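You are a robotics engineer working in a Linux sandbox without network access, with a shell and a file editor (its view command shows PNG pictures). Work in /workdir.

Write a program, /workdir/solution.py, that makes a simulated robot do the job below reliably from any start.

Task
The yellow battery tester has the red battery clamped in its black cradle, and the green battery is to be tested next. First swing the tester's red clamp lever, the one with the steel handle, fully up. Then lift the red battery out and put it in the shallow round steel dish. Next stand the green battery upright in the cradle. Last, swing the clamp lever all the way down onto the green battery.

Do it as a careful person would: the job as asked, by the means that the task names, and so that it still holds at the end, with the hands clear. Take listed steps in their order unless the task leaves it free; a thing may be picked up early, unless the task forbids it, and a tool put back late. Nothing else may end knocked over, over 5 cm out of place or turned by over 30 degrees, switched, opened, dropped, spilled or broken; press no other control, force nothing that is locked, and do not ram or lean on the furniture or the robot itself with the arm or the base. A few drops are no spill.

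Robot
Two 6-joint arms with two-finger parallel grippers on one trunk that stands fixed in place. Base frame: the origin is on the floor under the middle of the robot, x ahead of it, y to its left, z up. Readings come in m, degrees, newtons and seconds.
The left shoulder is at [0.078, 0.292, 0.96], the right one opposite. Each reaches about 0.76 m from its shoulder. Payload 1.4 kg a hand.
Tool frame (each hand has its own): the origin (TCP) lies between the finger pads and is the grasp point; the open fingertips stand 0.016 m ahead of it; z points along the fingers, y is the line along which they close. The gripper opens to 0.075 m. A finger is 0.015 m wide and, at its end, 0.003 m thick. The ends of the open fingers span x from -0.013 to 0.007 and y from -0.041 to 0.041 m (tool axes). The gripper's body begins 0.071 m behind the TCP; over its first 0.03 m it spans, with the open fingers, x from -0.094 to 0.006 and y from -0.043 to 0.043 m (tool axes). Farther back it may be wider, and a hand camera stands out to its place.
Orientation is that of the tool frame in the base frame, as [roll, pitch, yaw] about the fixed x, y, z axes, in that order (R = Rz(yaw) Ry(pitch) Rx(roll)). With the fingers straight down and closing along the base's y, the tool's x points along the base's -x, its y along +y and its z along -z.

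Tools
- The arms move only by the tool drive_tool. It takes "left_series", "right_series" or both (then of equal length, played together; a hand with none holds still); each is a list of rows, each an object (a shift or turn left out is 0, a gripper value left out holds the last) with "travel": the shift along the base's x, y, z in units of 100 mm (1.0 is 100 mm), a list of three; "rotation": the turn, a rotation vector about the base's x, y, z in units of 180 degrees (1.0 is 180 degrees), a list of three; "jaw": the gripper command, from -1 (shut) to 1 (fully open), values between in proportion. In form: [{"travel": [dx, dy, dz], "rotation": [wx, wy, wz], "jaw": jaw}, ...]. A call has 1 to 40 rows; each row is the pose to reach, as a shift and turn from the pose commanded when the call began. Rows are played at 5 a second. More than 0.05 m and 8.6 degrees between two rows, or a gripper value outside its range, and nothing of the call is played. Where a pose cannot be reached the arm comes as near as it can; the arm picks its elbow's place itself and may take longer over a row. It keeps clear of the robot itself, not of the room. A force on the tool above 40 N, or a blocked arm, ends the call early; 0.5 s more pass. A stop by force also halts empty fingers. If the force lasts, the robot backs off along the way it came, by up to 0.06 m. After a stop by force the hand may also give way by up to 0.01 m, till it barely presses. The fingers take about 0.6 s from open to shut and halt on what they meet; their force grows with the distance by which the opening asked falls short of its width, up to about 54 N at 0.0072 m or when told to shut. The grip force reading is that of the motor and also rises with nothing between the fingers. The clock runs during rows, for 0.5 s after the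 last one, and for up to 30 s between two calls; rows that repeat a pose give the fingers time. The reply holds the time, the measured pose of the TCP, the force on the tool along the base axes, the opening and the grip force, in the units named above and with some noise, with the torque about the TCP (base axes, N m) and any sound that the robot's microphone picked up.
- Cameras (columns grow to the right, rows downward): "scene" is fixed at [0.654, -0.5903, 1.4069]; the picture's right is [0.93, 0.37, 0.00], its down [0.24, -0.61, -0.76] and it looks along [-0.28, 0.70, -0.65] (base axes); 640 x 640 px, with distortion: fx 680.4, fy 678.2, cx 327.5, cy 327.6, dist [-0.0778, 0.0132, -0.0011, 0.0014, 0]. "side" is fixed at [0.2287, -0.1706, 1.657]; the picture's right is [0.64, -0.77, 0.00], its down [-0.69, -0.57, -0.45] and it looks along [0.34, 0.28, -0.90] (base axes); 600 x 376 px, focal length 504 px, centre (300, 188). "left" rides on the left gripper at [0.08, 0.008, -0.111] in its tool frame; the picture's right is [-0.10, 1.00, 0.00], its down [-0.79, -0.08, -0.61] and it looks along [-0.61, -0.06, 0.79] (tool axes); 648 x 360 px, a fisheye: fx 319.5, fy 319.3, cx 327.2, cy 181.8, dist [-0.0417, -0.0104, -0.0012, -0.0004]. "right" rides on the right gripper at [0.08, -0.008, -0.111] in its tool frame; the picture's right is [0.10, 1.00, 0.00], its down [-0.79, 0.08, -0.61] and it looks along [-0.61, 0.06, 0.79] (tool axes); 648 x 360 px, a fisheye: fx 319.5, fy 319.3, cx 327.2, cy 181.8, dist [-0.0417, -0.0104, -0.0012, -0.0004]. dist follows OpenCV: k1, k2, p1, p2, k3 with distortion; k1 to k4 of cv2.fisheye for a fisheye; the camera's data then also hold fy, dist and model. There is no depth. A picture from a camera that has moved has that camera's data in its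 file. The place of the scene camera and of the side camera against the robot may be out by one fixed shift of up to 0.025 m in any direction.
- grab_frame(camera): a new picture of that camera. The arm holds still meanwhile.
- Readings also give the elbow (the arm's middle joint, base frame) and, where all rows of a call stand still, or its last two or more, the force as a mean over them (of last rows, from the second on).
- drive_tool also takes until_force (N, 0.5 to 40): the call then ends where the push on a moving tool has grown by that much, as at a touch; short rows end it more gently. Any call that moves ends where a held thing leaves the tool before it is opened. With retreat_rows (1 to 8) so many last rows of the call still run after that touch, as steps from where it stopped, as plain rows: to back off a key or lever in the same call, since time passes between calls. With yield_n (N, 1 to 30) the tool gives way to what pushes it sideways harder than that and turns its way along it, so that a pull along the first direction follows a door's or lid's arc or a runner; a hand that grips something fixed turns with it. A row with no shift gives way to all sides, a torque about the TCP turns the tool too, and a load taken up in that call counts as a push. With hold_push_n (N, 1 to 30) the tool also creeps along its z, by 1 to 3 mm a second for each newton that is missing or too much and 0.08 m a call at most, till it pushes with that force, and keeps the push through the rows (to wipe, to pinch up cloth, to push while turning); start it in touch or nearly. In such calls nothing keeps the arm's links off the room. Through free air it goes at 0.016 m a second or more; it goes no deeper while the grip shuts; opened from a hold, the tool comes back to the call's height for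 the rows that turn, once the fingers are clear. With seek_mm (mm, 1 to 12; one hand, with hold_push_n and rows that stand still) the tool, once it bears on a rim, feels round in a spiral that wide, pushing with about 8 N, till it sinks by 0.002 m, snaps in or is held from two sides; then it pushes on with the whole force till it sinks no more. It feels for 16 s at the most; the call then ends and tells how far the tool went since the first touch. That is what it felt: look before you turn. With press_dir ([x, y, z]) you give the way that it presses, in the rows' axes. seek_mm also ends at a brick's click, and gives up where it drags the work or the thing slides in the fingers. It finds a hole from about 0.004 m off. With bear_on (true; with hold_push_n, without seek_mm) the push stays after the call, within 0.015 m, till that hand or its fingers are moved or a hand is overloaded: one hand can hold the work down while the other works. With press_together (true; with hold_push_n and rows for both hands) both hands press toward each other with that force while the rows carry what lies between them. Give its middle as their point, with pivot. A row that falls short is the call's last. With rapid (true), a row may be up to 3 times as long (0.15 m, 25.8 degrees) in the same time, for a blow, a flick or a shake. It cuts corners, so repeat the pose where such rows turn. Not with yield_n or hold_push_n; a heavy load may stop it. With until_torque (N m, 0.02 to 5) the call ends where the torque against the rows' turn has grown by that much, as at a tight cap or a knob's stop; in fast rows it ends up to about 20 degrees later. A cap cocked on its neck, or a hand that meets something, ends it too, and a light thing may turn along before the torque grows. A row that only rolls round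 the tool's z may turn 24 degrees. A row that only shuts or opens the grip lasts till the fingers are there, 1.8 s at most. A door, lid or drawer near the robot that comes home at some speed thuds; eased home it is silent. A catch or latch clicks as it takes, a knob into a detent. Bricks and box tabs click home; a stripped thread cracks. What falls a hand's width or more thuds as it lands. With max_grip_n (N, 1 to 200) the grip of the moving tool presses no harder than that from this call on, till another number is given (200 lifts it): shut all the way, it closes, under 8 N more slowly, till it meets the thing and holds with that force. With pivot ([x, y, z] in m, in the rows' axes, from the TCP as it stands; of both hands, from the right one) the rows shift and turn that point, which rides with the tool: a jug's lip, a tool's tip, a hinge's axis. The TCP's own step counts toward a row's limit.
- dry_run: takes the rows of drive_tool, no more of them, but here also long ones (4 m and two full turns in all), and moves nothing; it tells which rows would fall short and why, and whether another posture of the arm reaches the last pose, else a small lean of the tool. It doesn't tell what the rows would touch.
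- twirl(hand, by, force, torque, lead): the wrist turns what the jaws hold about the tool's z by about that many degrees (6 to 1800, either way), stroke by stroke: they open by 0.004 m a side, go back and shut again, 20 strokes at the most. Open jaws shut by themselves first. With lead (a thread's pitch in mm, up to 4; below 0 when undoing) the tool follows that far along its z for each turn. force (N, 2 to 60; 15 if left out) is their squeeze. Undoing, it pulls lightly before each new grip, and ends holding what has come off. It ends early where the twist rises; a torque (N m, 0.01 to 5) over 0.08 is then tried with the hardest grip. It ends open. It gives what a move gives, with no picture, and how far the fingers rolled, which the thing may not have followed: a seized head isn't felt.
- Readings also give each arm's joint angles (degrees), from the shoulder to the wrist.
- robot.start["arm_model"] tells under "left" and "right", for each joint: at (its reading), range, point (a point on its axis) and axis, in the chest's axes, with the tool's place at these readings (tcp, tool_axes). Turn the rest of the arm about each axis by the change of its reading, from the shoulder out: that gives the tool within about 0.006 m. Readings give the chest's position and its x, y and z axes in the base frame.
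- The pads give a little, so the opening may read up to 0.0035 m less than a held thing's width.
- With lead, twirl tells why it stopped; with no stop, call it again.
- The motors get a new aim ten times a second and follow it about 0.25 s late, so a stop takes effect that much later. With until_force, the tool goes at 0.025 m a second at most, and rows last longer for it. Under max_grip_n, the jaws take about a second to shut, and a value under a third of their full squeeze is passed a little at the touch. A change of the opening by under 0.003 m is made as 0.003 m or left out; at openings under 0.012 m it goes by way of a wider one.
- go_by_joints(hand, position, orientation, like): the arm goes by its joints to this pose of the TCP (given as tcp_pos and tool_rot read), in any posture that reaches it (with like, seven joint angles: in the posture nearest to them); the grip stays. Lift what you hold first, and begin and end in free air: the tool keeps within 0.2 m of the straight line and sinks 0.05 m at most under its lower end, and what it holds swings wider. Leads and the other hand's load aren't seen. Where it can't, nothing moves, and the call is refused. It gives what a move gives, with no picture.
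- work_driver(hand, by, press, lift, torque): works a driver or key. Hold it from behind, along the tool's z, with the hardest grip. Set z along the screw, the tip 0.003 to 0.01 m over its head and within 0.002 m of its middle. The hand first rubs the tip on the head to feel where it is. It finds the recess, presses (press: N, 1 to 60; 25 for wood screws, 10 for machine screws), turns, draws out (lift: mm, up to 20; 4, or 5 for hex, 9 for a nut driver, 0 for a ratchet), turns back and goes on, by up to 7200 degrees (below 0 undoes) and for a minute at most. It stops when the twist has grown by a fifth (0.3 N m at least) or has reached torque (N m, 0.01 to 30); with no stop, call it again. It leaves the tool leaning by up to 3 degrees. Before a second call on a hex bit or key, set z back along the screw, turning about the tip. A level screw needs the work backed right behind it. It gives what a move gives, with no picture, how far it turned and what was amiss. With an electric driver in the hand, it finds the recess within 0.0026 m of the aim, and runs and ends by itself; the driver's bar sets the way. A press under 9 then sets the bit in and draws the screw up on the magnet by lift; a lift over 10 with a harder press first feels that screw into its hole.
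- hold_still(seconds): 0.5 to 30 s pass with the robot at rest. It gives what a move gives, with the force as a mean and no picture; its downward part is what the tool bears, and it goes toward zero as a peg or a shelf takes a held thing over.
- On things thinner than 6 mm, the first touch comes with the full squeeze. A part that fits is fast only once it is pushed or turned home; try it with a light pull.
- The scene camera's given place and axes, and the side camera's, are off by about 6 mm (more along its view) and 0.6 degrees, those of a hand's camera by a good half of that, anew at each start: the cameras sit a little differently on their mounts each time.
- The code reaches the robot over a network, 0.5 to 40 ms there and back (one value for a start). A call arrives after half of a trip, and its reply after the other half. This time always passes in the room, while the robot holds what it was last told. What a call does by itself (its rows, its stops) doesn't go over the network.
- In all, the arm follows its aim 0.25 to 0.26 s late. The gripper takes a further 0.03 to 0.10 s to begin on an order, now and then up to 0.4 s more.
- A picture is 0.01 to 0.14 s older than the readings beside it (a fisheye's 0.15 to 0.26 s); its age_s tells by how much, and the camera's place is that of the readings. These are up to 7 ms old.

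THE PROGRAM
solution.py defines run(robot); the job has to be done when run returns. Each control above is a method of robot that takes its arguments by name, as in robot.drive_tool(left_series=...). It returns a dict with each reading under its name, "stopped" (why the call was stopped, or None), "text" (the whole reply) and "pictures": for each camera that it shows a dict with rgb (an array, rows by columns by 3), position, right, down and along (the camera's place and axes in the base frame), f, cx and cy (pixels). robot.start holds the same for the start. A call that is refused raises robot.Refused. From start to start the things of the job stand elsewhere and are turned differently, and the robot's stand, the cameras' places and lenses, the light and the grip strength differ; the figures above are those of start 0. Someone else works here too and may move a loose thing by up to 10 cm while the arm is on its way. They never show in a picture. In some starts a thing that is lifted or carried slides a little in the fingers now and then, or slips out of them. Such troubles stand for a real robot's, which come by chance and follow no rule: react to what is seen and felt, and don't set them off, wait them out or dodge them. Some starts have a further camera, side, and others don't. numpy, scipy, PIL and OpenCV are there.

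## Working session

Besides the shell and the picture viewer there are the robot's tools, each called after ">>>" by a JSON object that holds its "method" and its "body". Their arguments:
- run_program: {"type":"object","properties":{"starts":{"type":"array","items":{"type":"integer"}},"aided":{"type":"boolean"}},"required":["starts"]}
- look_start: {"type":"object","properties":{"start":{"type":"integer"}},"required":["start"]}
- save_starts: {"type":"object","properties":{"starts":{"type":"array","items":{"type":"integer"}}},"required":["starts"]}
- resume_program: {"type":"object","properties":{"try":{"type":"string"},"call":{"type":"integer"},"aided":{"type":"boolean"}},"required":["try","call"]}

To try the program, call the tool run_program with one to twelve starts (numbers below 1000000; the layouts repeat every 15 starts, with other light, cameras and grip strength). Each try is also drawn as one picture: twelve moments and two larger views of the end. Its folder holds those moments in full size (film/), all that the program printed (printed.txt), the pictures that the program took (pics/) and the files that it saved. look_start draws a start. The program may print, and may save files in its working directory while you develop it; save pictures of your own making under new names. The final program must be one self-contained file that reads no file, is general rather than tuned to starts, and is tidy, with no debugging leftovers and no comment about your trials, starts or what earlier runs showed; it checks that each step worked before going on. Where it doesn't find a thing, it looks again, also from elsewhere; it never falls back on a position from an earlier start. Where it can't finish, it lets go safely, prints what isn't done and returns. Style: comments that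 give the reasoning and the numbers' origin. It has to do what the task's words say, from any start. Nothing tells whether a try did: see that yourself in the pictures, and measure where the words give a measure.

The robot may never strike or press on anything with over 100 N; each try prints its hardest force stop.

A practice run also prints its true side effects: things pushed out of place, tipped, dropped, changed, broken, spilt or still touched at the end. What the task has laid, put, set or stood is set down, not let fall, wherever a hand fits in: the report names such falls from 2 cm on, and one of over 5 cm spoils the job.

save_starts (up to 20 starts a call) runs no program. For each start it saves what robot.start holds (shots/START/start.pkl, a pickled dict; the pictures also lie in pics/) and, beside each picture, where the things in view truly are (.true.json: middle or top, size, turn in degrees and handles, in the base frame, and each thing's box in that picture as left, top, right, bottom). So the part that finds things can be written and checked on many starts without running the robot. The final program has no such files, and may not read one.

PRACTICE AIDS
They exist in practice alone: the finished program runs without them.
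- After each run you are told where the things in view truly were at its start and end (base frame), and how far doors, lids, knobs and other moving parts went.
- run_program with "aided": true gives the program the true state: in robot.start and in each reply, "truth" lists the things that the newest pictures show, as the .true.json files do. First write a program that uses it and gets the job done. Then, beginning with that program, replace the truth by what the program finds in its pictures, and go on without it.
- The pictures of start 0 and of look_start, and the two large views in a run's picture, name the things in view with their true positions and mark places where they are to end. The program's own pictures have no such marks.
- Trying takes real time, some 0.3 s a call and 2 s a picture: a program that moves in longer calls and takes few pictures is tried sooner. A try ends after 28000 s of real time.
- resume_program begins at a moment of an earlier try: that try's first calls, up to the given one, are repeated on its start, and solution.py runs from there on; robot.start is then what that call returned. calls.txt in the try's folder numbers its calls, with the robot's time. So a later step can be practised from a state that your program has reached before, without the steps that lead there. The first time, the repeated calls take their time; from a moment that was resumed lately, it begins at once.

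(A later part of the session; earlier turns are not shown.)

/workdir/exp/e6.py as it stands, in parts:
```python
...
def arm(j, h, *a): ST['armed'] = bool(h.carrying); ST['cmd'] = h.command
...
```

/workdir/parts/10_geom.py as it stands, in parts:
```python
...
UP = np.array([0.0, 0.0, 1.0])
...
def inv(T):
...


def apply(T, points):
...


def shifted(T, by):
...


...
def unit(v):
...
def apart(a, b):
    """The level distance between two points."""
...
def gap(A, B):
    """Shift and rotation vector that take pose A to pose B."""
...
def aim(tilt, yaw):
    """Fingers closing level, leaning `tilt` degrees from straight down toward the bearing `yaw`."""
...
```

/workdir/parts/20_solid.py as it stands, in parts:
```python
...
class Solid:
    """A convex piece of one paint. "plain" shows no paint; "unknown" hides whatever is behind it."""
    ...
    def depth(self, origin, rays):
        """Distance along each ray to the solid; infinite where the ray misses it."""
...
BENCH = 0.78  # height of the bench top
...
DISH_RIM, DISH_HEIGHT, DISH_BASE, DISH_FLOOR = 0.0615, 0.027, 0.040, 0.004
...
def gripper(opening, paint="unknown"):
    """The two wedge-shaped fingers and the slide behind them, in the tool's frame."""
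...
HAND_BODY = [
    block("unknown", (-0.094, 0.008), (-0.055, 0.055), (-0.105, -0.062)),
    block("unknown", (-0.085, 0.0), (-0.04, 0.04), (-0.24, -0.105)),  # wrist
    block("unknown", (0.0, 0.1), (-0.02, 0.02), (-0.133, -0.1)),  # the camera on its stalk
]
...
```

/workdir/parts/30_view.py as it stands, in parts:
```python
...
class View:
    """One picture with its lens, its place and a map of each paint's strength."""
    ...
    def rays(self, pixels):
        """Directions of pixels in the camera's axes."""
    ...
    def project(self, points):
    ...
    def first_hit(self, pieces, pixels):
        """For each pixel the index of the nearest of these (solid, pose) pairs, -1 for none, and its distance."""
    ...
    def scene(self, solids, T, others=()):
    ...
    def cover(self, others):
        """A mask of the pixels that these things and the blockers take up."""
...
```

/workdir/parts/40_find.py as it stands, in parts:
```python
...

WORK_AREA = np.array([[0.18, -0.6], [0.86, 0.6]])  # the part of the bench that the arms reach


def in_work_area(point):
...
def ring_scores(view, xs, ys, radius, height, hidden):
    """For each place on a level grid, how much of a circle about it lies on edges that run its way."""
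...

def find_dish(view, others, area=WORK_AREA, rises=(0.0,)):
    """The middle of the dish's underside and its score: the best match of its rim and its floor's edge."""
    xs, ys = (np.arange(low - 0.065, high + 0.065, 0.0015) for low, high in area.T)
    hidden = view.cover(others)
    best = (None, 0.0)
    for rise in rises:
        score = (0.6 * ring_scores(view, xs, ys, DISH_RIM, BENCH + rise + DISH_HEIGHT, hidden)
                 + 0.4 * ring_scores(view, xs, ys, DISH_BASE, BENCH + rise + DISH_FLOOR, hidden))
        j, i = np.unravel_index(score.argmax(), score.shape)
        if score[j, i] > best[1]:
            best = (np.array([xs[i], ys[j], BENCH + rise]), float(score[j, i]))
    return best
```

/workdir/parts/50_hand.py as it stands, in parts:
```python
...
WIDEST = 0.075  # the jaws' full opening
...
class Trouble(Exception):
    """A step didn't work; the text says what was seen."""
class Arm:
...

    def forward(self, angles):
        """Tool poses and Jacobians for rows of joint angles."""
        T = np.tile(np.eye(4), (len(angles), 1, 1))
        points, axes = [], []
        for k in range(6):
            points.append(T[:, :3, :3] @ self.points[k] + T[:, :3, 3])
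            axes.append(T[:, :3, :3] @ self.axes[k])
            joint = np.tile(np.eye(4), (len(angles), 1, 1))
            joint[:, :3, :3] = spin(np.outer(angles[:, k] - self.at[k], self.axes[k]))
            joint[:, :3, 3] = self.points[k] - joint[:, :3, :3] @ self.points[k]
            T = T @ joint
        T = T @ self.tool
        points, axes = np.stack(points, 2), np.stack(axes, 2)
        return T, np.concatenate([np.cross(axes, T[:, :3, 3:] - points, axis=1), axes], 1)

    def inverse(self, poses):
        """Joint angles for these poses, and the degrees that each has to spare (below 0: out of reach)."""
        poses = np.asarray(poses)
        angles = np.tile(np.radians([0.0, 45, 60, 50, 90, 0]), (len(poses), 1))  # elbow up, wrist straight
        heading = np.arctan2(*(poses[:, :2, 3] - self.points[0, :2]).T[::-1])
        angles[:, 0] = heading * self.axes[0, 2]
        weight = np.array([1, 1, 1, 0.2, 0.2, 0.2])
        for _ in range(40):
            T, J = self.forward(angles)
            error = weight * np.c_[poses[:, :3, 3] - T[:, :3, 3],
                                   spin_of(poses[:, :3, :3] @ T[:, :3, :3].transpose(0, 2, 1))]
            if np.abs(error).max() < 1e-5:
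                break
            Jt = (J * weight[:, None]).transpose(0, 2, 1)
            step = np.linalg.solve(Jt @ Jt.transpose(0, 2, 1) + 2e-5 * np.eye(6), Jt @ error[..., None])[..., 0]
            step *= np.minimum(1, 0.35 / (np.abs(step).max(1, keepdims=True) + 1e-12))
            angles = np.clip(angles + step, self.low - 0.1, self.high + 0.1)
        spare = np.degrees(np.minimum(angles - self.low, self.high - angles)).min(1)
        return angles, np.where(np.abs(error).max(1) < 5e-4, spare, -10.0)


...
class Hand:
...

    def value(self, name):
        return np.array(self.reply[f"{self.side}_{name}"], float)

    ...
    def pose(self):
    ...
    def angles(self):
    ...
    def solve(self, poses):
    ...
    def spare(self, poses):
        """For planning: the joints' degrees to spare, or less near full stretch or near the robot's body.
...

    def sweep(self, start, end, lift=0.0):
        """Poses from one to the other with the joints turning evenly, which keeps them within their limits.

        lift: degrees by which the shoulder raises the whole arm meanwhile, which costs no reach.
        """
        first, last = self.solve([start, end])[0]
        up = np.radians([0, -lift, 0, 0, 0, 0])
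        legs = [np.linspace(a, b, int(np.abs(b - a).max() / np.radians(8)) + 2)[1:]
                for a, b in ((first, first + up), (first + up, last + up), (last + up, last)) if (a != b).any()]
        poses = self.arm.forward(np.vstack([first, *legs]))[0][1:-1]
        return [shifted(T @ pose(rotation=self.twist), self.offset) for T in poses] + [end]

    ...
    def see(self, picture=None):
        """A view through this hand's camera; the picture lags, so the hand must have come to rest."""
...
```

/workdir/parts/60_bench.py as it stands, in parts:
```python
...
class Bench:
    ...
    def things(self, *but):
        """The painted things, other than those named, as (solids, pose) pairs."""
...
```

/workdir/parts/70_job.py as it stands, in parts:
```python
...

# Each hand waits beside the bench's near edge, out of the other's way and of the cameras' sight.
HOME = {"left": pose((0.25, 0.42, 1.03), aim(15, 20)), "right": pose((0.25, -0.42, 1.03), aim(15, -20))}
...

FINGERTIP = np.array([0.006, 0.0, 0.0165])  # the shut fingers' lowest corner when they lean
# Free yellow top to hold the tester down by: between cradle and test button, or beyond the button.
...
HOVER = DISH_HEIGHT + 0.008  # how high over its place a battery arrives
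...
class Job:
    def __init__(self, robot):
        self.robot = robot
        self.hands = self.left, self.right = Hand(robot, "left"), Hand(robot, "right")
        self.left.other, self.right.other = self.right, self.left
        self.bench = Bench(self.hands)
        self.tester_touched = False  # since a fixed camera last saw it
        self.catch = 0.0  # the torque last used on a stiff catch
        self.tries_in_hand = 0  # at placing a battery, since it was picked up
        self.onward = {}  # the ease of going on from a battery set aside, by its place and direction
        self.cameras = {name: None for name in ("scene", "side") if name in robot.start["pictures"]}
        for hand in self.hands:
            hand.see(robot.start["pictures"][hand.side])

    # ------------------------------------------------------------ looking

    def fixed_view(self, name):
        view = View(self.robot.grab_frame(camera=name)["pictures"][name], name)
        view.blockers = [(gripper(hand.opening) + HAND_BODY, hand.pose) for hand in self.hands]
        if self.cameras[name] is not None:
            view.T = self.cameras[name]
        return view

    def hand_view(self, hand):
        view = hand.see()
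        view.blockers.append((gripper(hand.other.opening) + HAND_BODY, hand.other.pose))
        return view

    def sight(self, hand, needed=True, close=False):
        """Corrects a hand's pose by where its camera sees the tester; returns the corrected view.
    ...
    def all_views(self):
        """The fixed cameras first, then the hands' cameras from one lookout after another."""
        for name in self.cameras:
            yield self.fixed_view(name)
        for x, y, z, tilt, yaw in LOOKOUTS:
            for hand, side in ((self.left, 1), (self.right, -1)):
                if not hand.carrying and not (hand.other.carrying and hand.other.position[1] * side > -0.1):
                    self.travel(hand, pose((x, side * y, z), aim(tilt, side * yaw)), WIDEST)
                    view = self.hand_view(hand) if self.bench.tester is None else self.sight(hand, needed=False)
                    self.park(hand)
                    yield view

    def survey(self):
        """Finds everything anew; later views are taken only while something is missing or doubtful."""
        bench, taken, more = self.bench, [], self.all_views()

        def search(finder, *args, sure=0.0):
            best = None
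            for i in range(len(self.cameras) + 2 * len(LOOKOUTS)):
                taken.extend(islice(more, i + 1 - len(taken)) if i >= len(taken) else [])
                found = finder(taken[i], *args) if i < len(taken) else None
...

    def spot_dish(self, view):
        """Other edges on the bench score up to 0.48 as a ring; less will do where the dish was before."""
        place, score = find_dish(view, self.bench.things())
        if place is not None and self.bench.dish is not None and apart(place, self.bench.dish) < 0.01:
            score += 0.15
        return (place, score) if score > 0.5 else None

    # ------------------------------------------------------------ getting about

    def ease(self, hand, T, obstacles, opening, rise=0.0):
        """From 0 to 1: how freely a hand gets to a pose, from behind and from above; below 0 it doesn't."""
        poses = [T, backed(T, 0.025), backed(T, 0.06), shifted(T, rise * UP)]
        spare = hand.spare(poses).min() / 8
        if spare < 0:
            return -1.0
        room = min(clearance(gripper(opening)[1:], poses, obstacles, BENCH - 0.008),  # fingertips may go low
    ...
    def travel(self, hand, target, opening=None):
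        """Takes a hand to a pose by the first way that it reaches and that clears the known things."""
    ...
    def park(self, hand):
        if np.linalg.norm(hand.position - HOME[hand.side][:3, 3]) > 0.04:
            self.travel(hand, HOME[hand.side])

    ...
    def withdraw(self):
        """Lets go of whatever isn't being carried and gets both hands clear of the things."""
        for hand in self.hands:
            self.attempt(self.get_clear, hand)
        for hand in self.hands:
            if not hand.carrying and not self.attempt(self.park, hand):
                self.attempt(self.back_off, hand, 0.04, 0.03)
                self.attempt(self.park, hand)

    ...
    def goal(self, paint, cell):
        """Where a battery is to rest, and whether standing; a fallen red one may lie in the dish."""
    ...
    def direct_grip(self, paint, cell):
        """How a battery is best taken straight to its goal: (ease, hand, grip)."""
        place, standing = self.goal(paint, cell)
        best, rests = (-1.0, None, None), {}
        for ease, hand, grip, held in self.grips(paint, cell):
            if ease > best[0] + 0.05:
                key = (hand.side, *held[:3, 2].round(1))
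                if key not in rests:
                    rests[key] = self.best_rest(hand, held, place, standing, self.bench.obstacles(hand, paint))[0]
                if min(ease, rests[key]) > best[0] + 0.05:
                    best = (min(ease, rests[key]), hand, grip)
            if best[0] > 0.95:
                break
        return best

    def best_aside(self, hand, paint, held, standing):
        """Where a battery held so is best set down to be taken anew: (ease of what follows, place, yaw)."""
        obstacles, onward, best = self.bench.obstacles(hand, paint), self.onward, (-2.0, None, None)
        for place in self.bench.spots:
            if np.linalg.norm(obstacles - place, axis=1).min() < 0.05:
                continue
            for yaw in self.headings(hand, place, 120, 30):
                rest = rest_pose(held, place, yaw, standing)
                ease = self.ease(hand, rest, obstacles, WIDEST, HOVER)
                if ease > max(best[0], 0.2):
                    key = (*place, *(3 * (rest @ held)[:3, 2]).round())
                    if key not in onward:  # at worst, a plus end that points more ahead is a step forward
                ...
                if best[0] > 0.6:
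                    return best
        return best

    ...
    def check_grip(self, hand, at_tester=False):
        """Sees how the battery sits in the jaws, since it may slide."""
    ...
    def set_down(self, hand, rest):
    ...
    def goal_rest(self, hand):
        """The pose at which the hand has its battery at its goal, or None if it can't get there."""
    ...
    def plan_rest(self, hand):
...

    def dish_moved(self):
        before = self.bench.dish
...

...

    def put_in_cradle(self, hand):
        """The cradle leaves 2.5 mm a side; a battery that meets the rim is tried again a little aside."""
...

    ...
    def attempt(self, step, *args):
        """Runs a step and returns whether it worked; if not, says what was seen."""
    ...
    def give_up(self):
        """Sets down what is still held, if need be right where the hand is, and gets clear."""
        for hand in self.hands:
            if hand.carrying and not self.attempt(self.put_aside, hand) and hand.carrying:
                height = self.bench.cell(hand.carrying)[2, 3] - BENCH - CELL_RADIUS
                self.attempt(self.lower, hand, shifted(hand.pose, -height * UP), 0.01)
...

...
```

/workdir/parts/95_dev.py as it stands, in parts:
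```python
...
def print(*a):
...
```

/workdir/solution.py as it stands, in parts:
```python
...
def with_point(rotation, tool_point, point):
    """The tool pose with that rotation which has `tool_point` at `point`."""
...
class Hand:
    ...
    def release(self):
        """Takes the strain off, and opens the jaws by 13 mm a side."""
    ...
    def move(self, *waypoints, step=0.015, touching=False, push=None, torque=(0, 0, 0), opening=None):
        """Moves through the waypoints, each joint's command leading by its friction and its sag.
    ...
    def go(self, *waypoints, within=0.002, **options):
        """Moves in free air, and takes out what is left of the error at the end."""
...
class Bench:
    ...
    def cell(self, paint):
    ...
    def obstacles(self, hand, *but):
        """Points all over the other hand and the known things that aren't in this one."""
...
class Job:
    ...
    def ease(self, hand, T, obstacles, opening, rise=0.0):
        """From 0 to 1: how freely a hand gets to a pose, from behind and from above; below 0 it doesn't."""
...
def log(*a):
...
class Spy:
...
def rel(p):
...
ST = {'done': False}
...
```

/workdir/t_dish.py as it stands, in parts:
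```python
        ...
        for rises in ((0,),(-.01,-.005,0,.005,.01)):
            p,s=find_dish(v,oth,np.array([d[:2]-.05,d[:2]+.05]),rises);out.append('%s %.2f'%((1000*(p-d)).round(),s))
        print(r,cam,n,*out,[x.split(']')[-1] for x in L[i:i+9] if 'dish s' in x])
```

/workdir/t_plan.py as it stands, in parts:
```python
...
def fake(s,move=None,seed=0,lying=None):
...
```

```bash
cd /workdir; sed -i 's/d\[:2\]-.05,d\[:2\]+.05/d[:2]-.12,d[:2]+.12/' t_dish.py; python t_dish.py; python - <<'P'
from t_plan import *
j=fake(0);h=j.right
print(h.arm.points.round(3),h.arm.axes.round(2),h.arm.tool.round(3),np.degrees(h.arm.at))
for x,y,t,yaw in [(.25,.42,15,20),(.19,.31,0,0),(.17,.31,0,0),(.21,.3,0,0),(.16,.46,10,45),(.15,.5,10,60),(.3,.56,15,45),(.42,.52,15,30),(.5,.5,15,25)]:
    T=pose((x,-y,1.03),aim(t,-yaw));print(x,y,t,yaw,h.spare([T]).round(1),np.degrees(h.solve([T])[0][0]).round())
P
```

```text
runs/025_start36 left 92 [ -5. -12.   0.] 0.48 [ -5. -12.   0.] 0.48 [' 0.62']
runs/025_start37 left 88 [-2.  3.  0.] 0.39 [ 6. -6. -5.] 0.41 [' 0.64']
runs/025_start38 left 85 [ -0. -11.   0.] 0.46 [-2. -2.  5.] 0.51 [' 0.73']
runs/025_start39 left 104 [-0. -2.  0.] 0.45 [-0. -2.  0.] 0.45 [' 0.67']
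runs/025_start40 left 87 [ -3. -15.   0.] 0.37 [-6. -2.  5.] 0.47 [' 0.59']
runs/025_start41 left 90 [  1. -11.   0.] 0.43 [  1. -11.   0.] 0.43 [' 0.37', ' 0.52']
runs/025_start41 left 123 [-0. -8.  0.] 0.51 [-0. -8.  0.] 0.51 [' 0.36', ' 0.50']
[[ 0.06  -0.3    0.919]
 [ 0.075 -0.287  0.96 ]
 [ 0.105 -0.263  1.221]
 [ 0.296 -0.105  1.266]
 [ 0.327 -0.079  1.192]
 [ 0.296 -0.105  1.157]] [[ 0.    0.    1.  ]
 [-0.64  0.77  0.  ]
 [-0.64  0.77  0.  ]
 [-0.64  0.77  0.  ]
 [-0.77 -0.64 -0.  ]
 [ 0.   -0.   -1.  ]] [[-1.    -0.002  0.003  0.253]
 [-0.002  1.    -0.002 -0.105]
 [-0.003 -0.002 -1.     1.026]
 [ 0.     0.     0.     1.   ]] [39.62  8.34 85.06 86.57 90.19 39.47]
0.25 0.42 15 20 [13.4] [-32. -13. 104.  75.  87. -12.]
0.19 0.31 0 0 [-2.5] [ -3. -20. 109.  91.  90.  -3.]
0.17 0.31 0 0 [-4.2] [ -4. -24. 112.  92.  90.  -4.]
0.21 0.3 0 0 [-1.2] [  0. -16. 107.  89.  90.  -0.]
0.16 0.46 10 45 [7.5] [-57. -16. 106.  80.  88. -12.]
0.15 0.5 10 60 [9.3] [-65. -10. 101.  79.  89.  -5.]
0.3 0.56 15 45 [13.3] [-47.  15.  75.  75.  89.  -2.]
0.42 0.52 15 30 [4.5] [-31.  34.  47.  84.  90.  -1.]
0.5 0.5 15 25 [-10.] [-24.  49.  25.  85.  90.   1.]
```

```bash
cd /workdir; python - <<'P'
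def sub(p,a,b,n=1):
    s=open(p).read(); assert s.count(a)>=1,(p,a); open(p,'w').write(s.replace(a,b))
H='parts/50_hand.py'
sub(H,'''    def forward(self, angles):
        """Tool poses and Jacobians for rows of joint angles."""
''','''    def forward(self, angles):
        """Tool poses, Jacobians and the joints' places for rows of joint angles."""
''')
sub(H,"T[:, :3, 3:] - points, axis=1), axes], 1)\n","T[:, :3, 3:] - points, axis=1), axes], 1), points\n")
sub(H,"            T, J = self.forward(angles)\n","            T, J, _ = self.forward(angles)\n")
sub(H,'''    def sweep(self''','''    def silhouette(self, T):
        """What the arm and the hand hide from a camera when the tool is at T; the links are 0.1 m thick."""
        joints = self.arm.forward(self.solve([T])[0])[2][0].T
        ball = 0.05 * unit(np.array([step for step in product((-1, 0, 1), repeat=3) if any(step)]))
        links = [Solid("unknown", np.vstack([a + ball, b + ball])) for a, b in zip(joints[1:4], joints[2:5])]
        return [(links, np.eye(4)), (gripper(self.opening) + HAND_BODY, T)]

    def sweep(self''')
P
cat > t_home.py <<'P'
from t_plan import *
import re
j=fake(0);seen={}
for d in glob.glob('shots/*')+glob.glob('runs/*'): seen[int(re.findall(r'\d+',d)[-1])]=d
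C=[(.25,.42,1.03,15,20),(.25,.29,1.03,12,0),(.16,.48,1.03,12,55),(.36,.54,1.03,15,40),(.3,.33,1.0,30,0),(.28,.52,1.0,40,45),(.45,.46,1.0,60,20),(.1,.55,1.0,30,80),(.28,.22,1.03,12,-15)]
S={h.side:[h.silhouette(pose((x,sg*y,z),aim(t,sg*yaw))) for x,y,z,t,yaw in C] for h,sg in ((j.left,1),(j.right,-1))}
print([j.left.spare([pose((x,y,z),aim(t,yaw))]).round(1)[0] for x,y,z,t,yaw in C])
pts=np.array([(x,y,BENCH+.03) for x in np.linspace(.3,.62,6) for y in np.linspace(-.25,.3,8)])
for s in sorted(seen):
  for c in ('scene','side'):
    o=np.array(json.load(open(seen[s]+f'/pics/000_{c}.json'))['position']);rays=unit(pts-o)
    for side in S:
        r=[int(np.isfinite(np.min([so.depth(apply(inv(T),o),rays@T[:3,:3]) for g,T in sil for so in g],0)).sum()) for sil in S[side]]
        if r[0]: print(s,c,o.round(2),side,r)
for o in [(.25,-.55,1.3),(.1,-.5,1.4),(.3,-.6,1.3),(.0,-.6,1.5),(.4,-.55,1.3),(.2,-.45,1.45)]:
    o=np.array(o);rays=unit(pts-o);print(o,[int(np.isfinite(np.min([so.depth(apply(inv(T),o),rays@T[:3,:3]) for g,T in sil for so in g],0)).sum()) for sil in S['right']])
P
python t_home.py
```

```text
[np.float64(13.4), np.float64(9.3), np.float64(10.2), np.float64(10.6), np.float64(18.0), np.float64(40.9), np.float64(48.8), np.float64(31.8), np.float64(11.5)]
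11 scene [ 0.2  -0.62  1.31] right [41, 24, 9, 36, 32, 41, 44, 0, 14]
16 scene [ 0.31 -0.77  1.77] right [2, 6, 0, 4, 7, 0, 8, 0, 11]
17 scene [ 0.22 -0.66  1.39] right [33, 18, 0, 45, 25, 15, 38, 0, 15]
31 scene [-0.1  -0.85  2.14] right [11, 14, 3, 7, 13, 3, 10, 0, 16]
41 scene [ 0.15 -0.56  1.38] right [48, 33, 23, 42, 42, 21, 34, 0, 25]
[ 0.25 -0.55  1.3 ] [44, 18, 0, 48, 32, 11, 44, 0, 18]
[ 0.1 -0.5  1.4] [48, 41, 23, 23, 44, 18, 26, 0, 31]
[ 0.3 -0.6  1.3] [17, 10, 0, 48, 18, 2, 47, 0, 11]
[ 0.  -0.6  1.5] [44, 38, 31, 24, 43, 25, 26, 4, 31]
[ 0.4  -0.55  1.3 ] [0, 0, 0, 23, 4, 0, 16, 0, 3]
[ 0.2  -0.45  1.45] [8, 35, 0, 1, 17, 0, 4, 0, 31]
```

```bash
cd /workdir; python - <<'P'
def sub(p,a,b,n=1):
    s=open(p).read(); assert s.count(a)>=1,(p,a); open(p,'w').write(s.replace(a,b))
def cut(p,a,z,new):
    s=open(p).read(); i=s.index(a); j=s.index(z,i) if z else len(s); open(p,'w').write(s[:i]+new+s[j:])
F='parts/40_find.py';J='parts/70_job.py';B='parts/60_bench.py';H='parts/50_hand.py'
cut(J,"# Each hand waits","FINGERTIP =",'''# Poses are given as (x, y, z, tilt, yaw) for the left hand and mirrored for the right one. A hand waits at the
# bench's near edge or, should it hide the middle of the bench from a fixed camera there, beside the robot.
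HOMES = [(0.25, 0.42, 1.03, 15, 20), (0.1, 0.55, 1.0, 30, 80)]
BENCH_MIDDLE = [(x, y, BENCH) for x in np.linspace(0.3, 0.65, 7) for y in np.linspace(-0.3, 0.3, 11)]
# From here a hand's camera overlooks the bench.
LOOKOUTS = [(0.36, 0.2, 1.02, 15, -15), (0.5, 0.3, 1.02, 15, -45), (0.27, 0.1, 1.05, -10, 0)]

''')
sub(H,'''    def value(self, name):''','''    def mirrored(self, x, y, z, tilt, yaw):
        sign = 1 if self.side == "left" else -1
        return pose((x, sign * y, z), aim(tilt, sign * yaw))

    def value(self, name):''')
sub(J,'''        for hand in self.hands:
            hand.see(robot.start["pictures"][hand.side])
''','''        for hand in self.hands:
            hand.see(robot.start["pictures"][hand.side])
        self.homes = {hand: self.choose_home(hand) for hand in self.hands}
''')
sub(J,'''    def fixed_view(self, name):''','''    def choose_home(self, hand):
        views = [View(self.robot.start["pictures"][name], name) for name in self.cameras]

        def hidden(T):
            return sum((view.first_hit(view.scene([], None, hand.silhouette(T)),
                                       view.project(BENCH_MIDDLE))[0] >= 0).sum() for view in views)

        return min((hand.mirrored(*home) for home in HOMES), key=hidden)

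    def fixed_view(self, name):''')
sub(J,"view.blockers = [(gripper(hand.opening) + HAND_BODY, hand.pose) for hand in self.hands]","view.blockers = [piece for hand in self.hands for piece in hand.silhouette(hand.pose)]")
sub(J,"view.blockers.append((gripper(hand.other.opening) + HAND_BODY, hand.other.pose))","view.blockers += hand.other.silhouette(hand.other.pose)")
cut(J,"        for x, y, z, tilt, yaw in LOOKOUTS:","    def survey(",'''        for lookout, hand in product(LOOKOUTS, self.hands):
            if not hand.carrying and self.attempt(self.travel, hand, hand.mirrored(*lookout), WIDEST):
                view = self.hand_view(hand) if self.bench.tester is None else self.sight(hand, needed=False)
                self.park(hand)
                yield view

''')
sub(J,'''        if np.linalg.norm(hand.position - HOME[hand.side][:3, 3]) > 0.04:
            self.travel(hand, HOME[hand.side])''','''        if np.linalg.norm(gap(hand.pose, self.homes[hand])[0]) > 0.04:
            self.travel(hand, self.homes[hand])''')
cut(J,"    def spot_dish(","    # ------------------------------------------------------------ getting about",'''    def spot_dish(self, view):
        """Other edges on the bench score up to 0.48 as a ring; less will do where the dish was before."""
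        before = self.bench.dish
        area = DISH_AREA if before is None else before[:2] + [[-0.12], [0.12]]  # it may be moved by 0.1 m
        place, score = find_dish(view, self.bench.things(), area)
        if before is not None and apart(place, before) < (0.025 if view.fisheye else 0.01):
            return before if view.fisheye else place, score + 0.2  # a hand's own error is the greater one
        return (place, score) if score > 0.5 else None

''')
sub(J,'''        if before is not None and apart(place, before) < (0.025 if view.fisheye else 0.01):
            return before if view.fisheye else place, score + 0.2  # a hand's own error is the greater one
''','''        if before is not None and apart(place, before) < (0.025 if view.fisheye else 0.01):
            place, score = before if view.fisheye else place, score + 0.2  # a hand may be out by 2 cm
''')
cut(F,"def find_dish(",None,'''def find_dish(view, others, area):
    """The middle of the dish's underside and its score: the best match of its rim and its floor's edge."""
    step, margin = 0.0015, 45  # the margin, in steps, leaves room for the rim
    xs, ys = (np.arange(low - margin * step, high + margin * step, step) for low, high in area.T)
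    hidden = view.cover(others)
    score = (0.6 * ring_scores(view, xs, ys, DISH_RIM, BENCH + DISH_HEIGHT, hidden)
             + 0.4 * ring_scores(view, xs, ys, DISH_BASE, BENCH + DISH_FLOOR, hidden))[margin:-margin, margin:-margin]
    j, i = np.unravel_index(score.argmax(), score.shape)
    return np.array([xs[margin + i], ys[margin + j], BENCH]), float(score[j, i])
''')
sub(F,"that the arms reach\n","that the arms reach\nDISH_AREA = np.array([[0.18, -0.55], [0.72, 0.55]])  # and where they can set a battery down\n")
cut(J,"    def dish_moved(","    def put_in_cradle(",'''    def dish_moved(self, hand):
        before = self.bench.dish
        views = (self.fixed_view(name) if name else self.hand_view(hand) for name in (*self.cameras, None))
        found = next(filter(None, map(self.spot_dish, views)), None)
        if not found:
            raise Trouble("the dish isn't to be seen")
        self.bench.dish = found[0]
        return apart(before, found[0]) > 0.008

    def put_in_dish(self, hand):
        for _ in range(3):
            self.travel(hand, shifted(self.plan_rest(hand), HOVER * UP))
            self.check_grip(hand)
            if not self.dish_moved(hand):
                return self.set_down(hand, self.plan_rest(hand))
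        raise Trouble("the dish doesn't stay put")

''')
sub(J,'''            self.tries_in_hand = 0
        self.tries_in_hand += 1
        if self.tries_in_hand % 3 == 0 or self.goal_rest(hand) is None:  # a new grip, or the other hand, may do
''','''        if self.goal_rest(hand) is None:  # a new grip, or the other hand, will have to do it
''')
sub(J,"        self.tries_in_hand = 0  # at placing a battery, since it was picked up\n","")
sub(J,'''        """Lets go of whatever isn't being carried and gets both hands clear of the things."""
        for hand in self.hands:
            self.attempt(self.get_clear, hand)
''','''        """Gets both hands clear of the things; a battery that is still in one is set down on the way."""
        for hand in self.hands:
            self.attempt(self.get_clear, hand)
            if hand.carrying:
                self.attempt(self.put_aside, hand)
''')
sub(J,'''        """Sets down what is still held, if need be right where the hand is, and gets clear."""
        for hand in self.hands:
            if hand.carrying and not self.attempt(self.put_aside, hand) and hand.carrying:
''','''        """A battery that is still held is lowered till it is borne, right where the hand is."""
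        for hand in self.hands:
            if hand.carrying:
''')
sub(J,'''        place, standing = self.goal(paint, cell)
        best, rests = (-1.0, None, None), {}
''','''        place, standing = self.goal(paint, cell)
        best, rests = (-1.0, None, None), {}
''')
sub(J,'''                if ease > max(best[0], 0.2):
''','''                if ease > 0.2 and paint == "red" and self.bench.dish is None:
                    return ease, place, yaw
                if ease > max(best[0], 0.2):
''')
P
sed -i 's/^PAINT = .*/PAINT = "none"/' exp/e6.py; sh build.sh; python t_plan.py - 1 11 0; grep -n "find_dish" *.py | head
```

```text
11 0  T [0.5  0.06] G [0.   0.12] D [ 0.41 -0.16] l50/1 r50/47 [52/35 y-54] S-87(0,0)/60>15 H78>67 P78>100 P30>53 P48>25 H48>7 S-87(0,0)/65>1 minspare 1  [] 0 Done: the red battery is in the dish, and the green one is clamped in the cradle. 6s
0 0  T [0.6  0.07] G [0.   0.09] D [ 0.51 -0.18] l50/-22 l45/-13 [52/35 y-54] S-77(0,0)/72>15 H78>49 P78>84 P78>100 P48>71 P42>36 H42>7 S-82(0,0)/65>1 minspare 1  [] 0 Done: the red battery is in the dish, and the green one is clamped in the cradle. 8s
solution.py:613:def find_dish(view, others, area):
solution.py:1199:        place, score = find_dish(view, self.bench.things(), area)
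solution.py:1897:_fd = find_dish
solution.py:1898:def find_dish(view, *a, **k):
t_dish.py:18:            p,s=find_dish(v,oth,np.array([d[:2]-.12,d[:2]+.12]),rises);out.append('%s %.2f'%((1000*(p-d)).round(),s))
t_find.py:19:        d,sc=find_dish(v,oth);out+=' D %s %.2f'%(d is not None and (1000*(d-tr['steel parts dish'])[:2]).round(),sc)
```

```bash
cd /workdir; for s in 36 37 39 40; do grep -A40 DROP runs/025_start$s/log.txt | grep -E "SURVEY|grip chosen" | cut -c1-220; done; cat > exp/e7.py <<'P'
# no side camera
_si = Spy.__init__
def si(s, r):
    _si(s, r); s.start = dict(r.start, pictures={k: v for k, v in r.start['pictures'].items() if k != 'side'})
Spy.__init__ = si
P
cat > exp/e8.py <<'P'
# lays the first battery of PAINT down at a random place and heading, then carries on with the job
PAINT = 'green'
_pick = Job.pick; ST = {}
def pick(j, h, paint, grip):
    _pick(j, h, paint, grip)
    if paint == PAINT and not ST:
        ST['done'] = 1; b = j.bench; s = j.robot.start
        rng = np.random.default_rng(int(s['pictures']['scene']['position'][0] * 1e4) % 99991)
        obs = b.obstacles(h)
        for _ in range(300):
            p = apply(b.tester, (rng.uniform(-.13, .0), rng.uniform(-.15, .16), 0)); yaw = rng.uniform(-120, 120)
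            T = with_point(aim(4, yaw), h.cell[:3, 3], p + .04 * UP)
            if np.linalg.norm(obs - p, axis=1).min() > .045 and j.ease(h, T, obs, WIDEST, .04) > .5: break
        log('LAY', rel(p), yaw)
        j.travel(h, shifted(T, .04 * UP)); h.go(T, step=.008, within=.004); h.release(); h.move(shifted(h.pose, .04 * UP))
        raise Trouble('laid down')
Job.pick = pick
P
cat parts/[0-9]*.py exp/e7.py exp/e8.py > solution.py; python -c "import solution"
```

```text
SURVEY 122 tester [433.1 119.1 780. ] -1.0 lev 98.2 {'red': (array([-147.3, -272.9,   33.5]), 1), 'green': (array([-98.9, -76.4,  29.6]), 2)} dish [-152.8 -275.3    0. ] cpu 31
 grip chosen left ((45, np.float64(-43.14240299470172)),) cpu 31
SURVEY 117 tester [490.5  54.  780. ] 0.9 lev 97.7 {'red': (array([-128.2, -109.4,   33.2]), 1), 'green': (array([-33. , 193.4,  29.2]), 0)} dish [-131.1 -108.     0. ] cpu 29
 grip chosen left ((50, np.float64(-7.648735842385087)),) cpu 29
SURVEY 131 tester [543.8 176.4 780. ] -1.2 lev 98.5 {'red': (array([ -88.7, -230.5,   33.4]), 1), 'green': (array([-4.5, 83.7, 29.1]), 0)} dish [ -92.5 -227.     0. ] cpu 30
 grip chosen left ((45, np.float64(-4.746995793910758)),) cpu 32
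SURVEY 115 tester [504.5 167.6 780. ] -1.2 lev 98.9 {'red': (array([-196.6, -271.2,   33.5]), 1), 'green': (array([-15. ,  81. ,  29.3]), 1)} dish [-200.8 -273.     0. ] cpu 27
 grip chosen left ((50, np.float64(-6.773100156863085)),) cpu 28
```

>>> {"method": "run_program", "body": {"starts": [41,42,43,44,45,46], "aided": true}}

```text
start 41: the program ran to its end; ended at 489 s after 196 calls; force stops 0; side effects: none; picture: runs/026_start41/film.png
truly, at the start (base frame, m): battery tester contact arm middle [0.509, 0.061, 0.884], turned to 1.2 degrees (shut 0.0, open 100.0); torch battery middle [0.499, 0.061, 0.837], turned -90.0 degrees; steel parts dish middle [0.41, -0.16, 0.793], turned -90.0 degrees; torch battery middle [0.5, 0.18, 0.81], turned -90.0 degrees; battery tester cradle top [0.499, 0.061, 0.807], turned -90.0 degrees; battery tester test button middle [0.487, -0.023, 0.811], slid to -0.0 (shut 0.0, open 0.005); battery tester middle [0.52, 0.017, 0.826], turned -90.0 degrees; new spark plug middle [0.61, 0.225, 0.829], turned -90.0 degrees; combination spanner middle [0.51, 0.382, 0.783], turned -90.0 degrees; dry ball bearing middle [0.55, -0.22, 0.787], turned -90.0 degrees; old spark plug middle [0.61, 0.315, 0.829], turned -90.0 degrees; cylinder head middle [0.61, 0.27, 0.799], turned -90.0 degrees
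truly, at the end (base frame, m): battery tester contact arm middle [0.509, 0.065, 0.884], turned to 1.2 degrees (shut 0.0, open 100.0); torch battery middle [0.41, -0.163, 0.814], turned -144.0 degrees; steel parts dish middle [0.41, -0.16, 0.793], turned -90.0 degrees; torch battery middle [0.503, 0.064, 0.837], turned -100.0 degrees; battery tester cradle top [0.5, 0.065, 0.807], turned -90.0 degrees; combination spanner middle [0.51, 0.382, 0.783], turned -90.0 degrees; old spark plug middle [0.61, 0.315, 0.829], turned -90.0 degrees; socket middle [0.63, 0.46, 0.797], turned -90.0 degrees; cylinder head middle [0.61, 0.27, 0.799], turned -90.0 degrees; new spark plug middle [0.61, 0.225, 0.829], turned -90.0 degrees
truly, parts that move: battery tester contact arm turns from 0 (shut) to 100 (open) degrees: 1.2 at the start, 1.1 to 100 on the way, 1.2 at the end; battery tester test button slides from 0 (shut) to 5 (open) mm: -0 at the start, -0 to -0 on the way, -0 at the end; bearing packer lever turns from 0 (shut) to 14 (open) degrees: -0 at the start, -0 to -0 on the way, -0 at the end; bearing packer lid turns from 0 (shut) to 100 (open) degrees: -0 at the start, -0 to -0 on the way, -0 at the end
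4 Step: swing the lever up
42 Step: swing the lever up
73 Step: put the red battery in the dish
99 Step: stand the green battery in the cradle
115 Trouble: laid down
118 Step: stand the green battery in the cradle
150 Step: swing the lever down
196 Done: the red battery is in the dish, and the green one is clamped in the cradle.

start 42: the program ran to its end; ended at 571 s after 233 calls; force stops 0; side effects: none; picture: runs/026_start42/film.png
truly, at the start (base frame, m): battery tester contact arm middle [0.509, 0.095, 0.884], turned to 1.2 degrees (shut 0.0, open 100.0); torch battery middle [0.499, 0.095, 0.837], turned -90.0 degrees; steel parts dish middle [0.409, -0.262, 0.793], turned 24.0 degrees; torch battery middle [0.471, 0.244, 0.81], turned 63.0 degrees; battery tester cradle top [0.5, 0.095, 0.807], turned -90.0 degrees; battery tester test button middle [0.487, 0.011, 0.811], slid to -0.0 (shut 0.0, open 0.005); battery tester middle [0.521, 0.051, 0.826], turned -90.0 degrees; new spark plug middle [0.61, 0.259, 0.829], turned -90.0 degrees; dry ball bearing middle [0.55, -0.186, 0.787], turned -90.0 degrees; combination spanner middle [0.51, 0.416, 0.783], turned -90.0 degrees; cylinder head middle [0.61, 0.304, 0.799], turned -90.0 degrees; old spark plug middle [0.61, 0.349, 0.829], turned -90.0 degrees
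truly, at the end (base frame, m): battery tester contact arm middle [0.514, 0.096, 0.884], turned to 1.2 degrees (shut 0.0, open 100.0); torch battery middle [0.419, -0.263, 0.814], turned -81.0 degrees; steel parts dish middle [0.409, -0.262, 0.793], turned 24.0 degrees; torch battery middle [0.507, 0.096, 0.837], turned 93.0 degrees; battery tester cradle top [0.505, 0.096, 0.807], turned -91.0 degrees; combination spanner middle [0.51, 0.416, 0.783], turned -90.0 degrees; old spark plug middle [0.61, 0.349, 0.829], turned -90.0 degrees; new spark plug middle [0.61, 0.259, 0.829], turned -90.0 degrees; cylinder head middle [0.61, 0.304, 0.799], turned -90.0 degrees; socket middle [0.63, 0.46, 0.797], turned -90.0 degrees
truly, parts that move: battery tester contact arm turns from 0 (shut) to 100 (open) degrees: 1.2 at the start, 1.1 to 100 on the way, 1.2 at the end; battery tester test button slides from 0 (shut) to 5 (open) mm: -0 at the start, -0 to -0 on the way, -0 at the end; bearing packer lever turns from 0 (shut) to 14 (open) degrees: -0 at the start, -0 to -0 on the way, -0 at the end; bearing packer lid turns from 0 (shut) to 100 (open) degrees: -0 at the start, -0 to -0 on the way, -0 at the end
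4 Step: swing the lever up
43 Step: swing the lever up
75 Step: put the red battery in the dish
105 Step: stand the green battery in the cradle
123 Trouble: laid down
126 Step: stand the green battery in the cradle
155 Step: stand the green battery in the cradle
189 Step: swing the lever down
233 Done: the red battery is in the dish, and the green one is clamped in the cradle.

start 43: the program ran to its end; ended at 683 s after 277 calls; force stops 0; side effects: none; picture: runs/026_start43/film.png
truly, at the start (base frame, m): battery tester contact arm middle [0.609, 0.111, 0.884], turned to 1.2 degrees (shut 0.0, open 100.0); torch battery middle [0.599, 0.111, 0.837], turned -90.0 degrees; steel parts dish middle [0.51, -0.11, 0.793], turned -90.0 degrees; torch battery middle [0.6, 0.23, 0.81], turned -90.0 degrees; battery tester cradle top [0.599, 0.111, 0.807], turned -90.0 degrees; dry ball bearing middle [0.65, -0.17, 0.787], turned -90.0 degrees; sanding block middle [0.64, -0.53, 0.797], turned -90.0 degrees; bearing packer lid middle [0.746, -0.275, 0.827], turned to -0.0 degrees (shut 0.0, open 100.0); bearing packer lever middle [0.748, -0.375, 0.876], turned to -0.0 degrees (shut 0.0, open 14.0); bearing packer middle [0.77, -0.32, 0.809], turned -90.0 degrees; battery tester test button middle [0.587, 0.027, 0.811], slid to -0.0 (shut 0.0, open 0.005); battery tester middle [0.62, 0.067, 0.826], turned -90.0 degrees; combination spanner middle [0.61, 0.432, 0.783], turned -90.0 degrees; polishing pad middle [0.75, -0.53, 0.794]; new spark plug middle [0.71, 0.275, 0.829], turned -90.0 degrees
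truly, at the end (base frame, m): battery tester contact arm middle [0.614, 0.113, 0.884], turned to 1.2 degrees (shut 0.0, open 100.0); torch battery middle [0.505, -0.108, 0.814], turned -143.0 degrees; steel parts dish middle [0.51, -0.11, 0.793], turned -90.0 degrees; torch battery middle [0.608, 0.112, 0.837], turned -49.0 degrees; battery tester cradle top [0.605, 0.113, 0.807], turned -90.0 degrees; combination spanner middle [0.61, 0.432, 0.783], turned -90.0 degrees
truly, parts that move: battery tester contact arm turns from 0 (shut) to 100 (open) degrees: 1.2 at the start, 0.9 to 100 on the way, 1.2 at the end; bearing packer lid turns from 0 (shut) to 100 (open) degrees: -0 at the start, -0 to -0 on the way, -0 at the end; bearing packer lever turns from 0 (shut) to 14 (open) degrees: -0 at the start, -0 to -0 on the way, -0 at the end; battery tester test button slides from 0 (shut) to 5 (open) mm: -0 at the start, -0 to -0 on the way, -0 at the end
3 Step: swing the lever up
58 Step: swing the lever up
103 Step: put the red battery in the dish
135 Step: stand the green battery in the cradle
151 Trouble: laid down
157 Step: stand the green battery in the cradle
164 Trouble: the green battery isn't where it was
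168 Step: stand the green battery in the cradle
197 Step: stand the green battery in the cradle
229 Step: swing the lever down
277 Done: the red battery is in the dish, and the green one is clamped in the cradle.

start 44: the program ran to its end; ended at 797 s after 334 calls; force stops 0; side effects: none; picture: runs/026_start44/film.png
truly, at the start (base frame, m): battery tester contact arm middle [0.609, 0.061, 0.884], turned to 1.2 degrees (shut 0.0, open 100.0); torch battery middle [0.599, 0.061, 0.837], turned -90.0 degrees; steel parts dish middle [0.51, -0.16, 0.793], turned -90.0 degrees; torch battery middle [0.6, 0.18, 0.81], turned -90.0 degrees; battery tester cradle top [0.599, 0.061, 0.807], turned -90.0 degrees; battery tester test button middle [0.587, -0.023, 0.811], slid to -0.0 (shut 0.0, open 0.005); battery tester middle [0.62, 0.017, 0.826], turned -90.0 degrees; combination spanner middle [0.61, 0.382, 0.783], turned -90.0 degrees
truly, at the end (base frame, m): battery tester contact arm middle [0.651, 0.056, 0.884], turned to 1.2 degrees (shut 0.0, open 100.0); torch battery middle [0.515, -0.169, 0.8], turned -165.0 degrees; steel parts dish middle [0.512, -0.163, 0.793], turned -91.0 degrees; torch battery middle [0.644, 0.055, 0.837], turned -125.0 degrees; battery tester cradle top [0.642, 0.058, 0.807], turned -101.0 degrees; combination spanner middle [0.61, 0.382, 0.783], turned -90.0 degrees
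truly, parts that move: battery tester contact arm turns from 0 (shut) to 100 (open) degrees: 1.2 at the start, 0.8 to 100 on the way, 1.2 at the end; battery tester test button slides from 0 (shut) to 5 (open) mm: -0 at the start, -0 to -0 on the way, -0 at the end; bearing packer lid turns from 0 (shut) to 100 (open) degrees: -0 at the start, -0 to -0 on the way, -0 at the end; bearing packer lever turns from 0 (shut) to 14 (open) degrees: -0 at the start, -0 to -0 on the way, -0 at the end
3 Step: swing the lever up
61 Step: swing the lever up
106 Step: put the red battery in the dish
118 Trouble: the red battery left the fingers
122 Step: put the red battery in the dish
151 Step: stand the green battery in the cradle
167 Trouble: laid down
170 Step: stand the green battery in the cradle
198 Step: stand the green battery in the cradle
218 Trouble: the left camera doesn't see the tester where it was
237 Step: stand the green battery in the cradle
275 Step: swing the lever down
334 Done: the red battery is in the dish, and the green one is clamped in the cradle.

start 45: the program ran to its end; ended at 808 s after 279 calls; force stops 0; side effects: test cell tipped; picture: runs/026_start45/film.png
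truly, at the start (base frame, m): battery tester contact arm middle [0.609, 0.074, 0.884], turned to 1.2 degrees (shut 0.0, open 100.0); torch battery middle [0.6, 0.074, 0.837], turned -90.0 degrees; steel parts dish middle [0.511, -0.183, 0.793], turned -167.0 degrees; torch battery middle [0.601, 0.168, 0.81], turned -99.0 degrees; battery tester cradle top [0.6, 0.074, 0.807], turned -90.0 degrees; battery tester test button middle [0.587, -0.01, 0.811], slid to -0.0 (shut 0.0, open 0.005); battery tester middle [0.621, 0.03, 0.826], turned -90.0 degrees
truly, at the end (base frame, m): battery tester contact arm middle [0.652, 0.072, 0.901], turned to 100.0 degrees (shut 0.0, open 100.0); torch battery middle [0.526, -0.181, 0.814], turned -96.0 degrees; steel parts dish middle [0.511, -0.183, 0.793], turned -167.0 degrees; torch battery middle [0.501, 0.163, 0.796], turned -104.0 degrees; battery tester cradle top [0.601, 0.072, 0.807], turned -90.0 degrees; combination spanner middle [0.61, 0.395, 0.783], turned -90.0 degrees
truly, parts that move: battery tester contact arm turns from 0 (shut) to 100 (open) degrees: 1.2 at the start, 1.1 to 100 on the way, 100 at the end; battery tester test button slides from 0 (shut) to 5 (open) mm: -0 at the start, -0 to -0 on the way, -0 at the end; bearing packer lid turns from 0 (shut) to 100 (open) degrees: -0 at the start, -0 to -0 on the way, -0 at the end; bearing packer lever turns from 0 (shut) to 14 (open) degrees: -0 at the start, -0 to -0 on the way, -0 at the end
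 the lever isn't to be seen
209 Trouble: the left arm can't reach there
209 Trouble: the right arm can't reach there
209 Trouble: the left arm can't reach there
209 Trouble: the right arm can't reach there
209 Trouble: the lever isn't to be seen
216 Trouble: the left arm can't reach there
216 Trouble: the right arm can't reach there
216 Trouble: the left arm can't reach there
216 Trouble: the right arm can't reach there
216 Trouble: the lever isn't to be seen
223 Trouble: the left arm can't reach there
223 Trouble: the right arm can't reach there
223 Trouble: the left arm can't reach there
223 Trouble: the right arm can't reach there
223 Trouble: the lever isn't to be seen
230 Trouble: the left arm can't reach there
230 Trouble: the right arm can't reach there
230 Trouble: the left arm can't reach there
230 Trouble: the right arm can't reach there
230 Trouble: the lever isn't to be seen
237 Trouble: the left arm can't reach there
237 Trouble: the right arm can't reach there
237 Trouble: the left arm can't reach there
237 Trouble: the right arm can't reach there
237 Trouble: the lever isn't to be seen
244 Trouble: the left arm can't reach there
244 Trouble: the right arm can't reach there
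244 Trouble: the left arm can't reach there
244 Trouble: the right arm can't reach there
244 Trouble: the lever isn't to be seen
251 Trouble: the left arm can't reach there
251 Trouble: the right arm can't reach there
251 Trouble: the left arm can't reach there
251 Trouble: the right arm can't reach there
251 Trouble: the lever isn't to be seen
258 Trouble: the left arm can't reach there
258 Trouble: the right arm can't reach there
258 Trouble: the left arm can't reach there
258 Trouble: the right arm can't reach there
258 Trouble: the lever isn't to be seen
265 Trouble: the left arm can't reach there
265 Trouble: the right arm can't reach there
265 Trouble: the left arm can't reach there
265 Trouble: the right arm can't reach there
265 Trouble: the lever isn't to be seen
272 Trouble: the left arm can't reach there
272 Trouble: the right arm can't reach there
272 Trouble: the left arm can't reach there
272 Trouble: the right arm can't reach there
272 Trouble: the lever isn't to be seen
279 Trouble: the left arm can't reach there
279 Trouble: the right arm can't reach there
279 Trouble: the left arm can't reach there
279 Trouble: the right arm can't reach there
279 Trouble: the lever isn't to be seen
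279 Not done: stand the green battery in the cradle; swing the lever down

start 46: the program ran to its end; ended at 486 s after 208 calls; force stops 0; side effects: none; picture: runs/026_start46/film.png
truly, at the start (base frame, m): battery tester contact arm middle [0.509, 0.143, 0.884], turned to 1.2 degrees (shut 0.0, open 100.0); torch battery middle [0.499, 0.143, 0.837], turned -90.0 degrees; steel parts dish middle [0.368, -0.18, 0.793], turned 6.0 degrees; torch battery middle [0.356, 0.291, 0.81], turned 57.0 degrees; battery tester cradle top [0.5, 0.143, 0.807], turned -90.0 degrees; dry ball bearing middle [0.55, -0.138, 0.787], turned -90.0 degrees; bearing packer lever middle [0.648, -0.343, 0.876], turned to -0.0 degrees (shut 0.0, open 14.0); bearing packer lid middle [0.646, -0.243, 0.827], turned to -0.0 degrees (shut 0.0, open 100.0); sanding block middle [0.54, -0.53, 0.797], turned -90.0 degrees; bearing packer middle [0.67, -0.288, 0.809], turned -90.0 degrees; battery tester test button middle [0.487, 0.059, 0.811], slid to -0.0 (shut 0.0, open 0.005); battery tester middle [0.521, 0.099, 0.826], turned -90.0 degrees; polishing pad middle [0.65, -0.53, 0.794]; new spark plug middle [0.61, 0.307, 0.829], turned -90.0 degrees; scouring pad middle [0.6, -0.64, 0.795]; cylinder head middle [0.61, 0.352, 0.799], turned -90.0 degrees
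truly, at the end (base frame, m): battery tester contact arm middle [0.509, 0.145, 0.884], turned to 1.2 degrees (shut 0.0, open 100.0); torch battery middle [0.373, -0.181, 0.814], turned -152.0 degrees; steel parts dish middle [0.368, -0.18, 0.793], turned 6.0 degrees; torch battery middle [0.502, 0.145, 0.837], turned 73.0 degrees; battery tester cradle top [0.5, 0.145, 0.807], turned -90.0 degrees; combination spanner middle [0.51, 0.464, 0.783], turned -90.0 degrees; sanding block middle [0.54, -0.53, 0.797], turned -90.0 degrees; old spark plug middle [0.61, 0.397, 0.829], turned -90.0 degrees; new spark plug middle [0.61, 0.307, 0.829], turned -90.0 degrees; bearing packer lever middle [0.648, -0.343, 0.876], turned to -0.0 degrees (shut 0.0, open 14.0); cylinder head middle [0.61, 0.352, 0.799], turned -90.0 degrees
truly, parts that move: battery tester contact arm turns from 0 (shut) to 100 (open) degrees: 1.2 at the start, 1 to 100 on the way, 1.2 at the end; bearing packer lever turns from 0 (shut) to 14 (open) degrees: -0 at the start, -0 to -0 on the way, -0 at the end; bearing packer lid turns from 0 (shut) to 100 (open) degrees: -0 at the start, -0 to -0 on the way, -0 at the end; battery tester test button slides from 0 (shut) to 5 (open) mm: -0 at the start, -0 to -0 on the way, -0 at the end
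3 Step: swing the lever up
46 Step: swing the lever up
79 Step: put the red battery in the dish
106 Step: stand the green battery in the cradle
122 Trouble: laid down
125 Step: stand the green battery in the cradle
163 Step: swing the lever down
208 Done: the red battery is in the dish, and the green one is clamped in the cradle.
```

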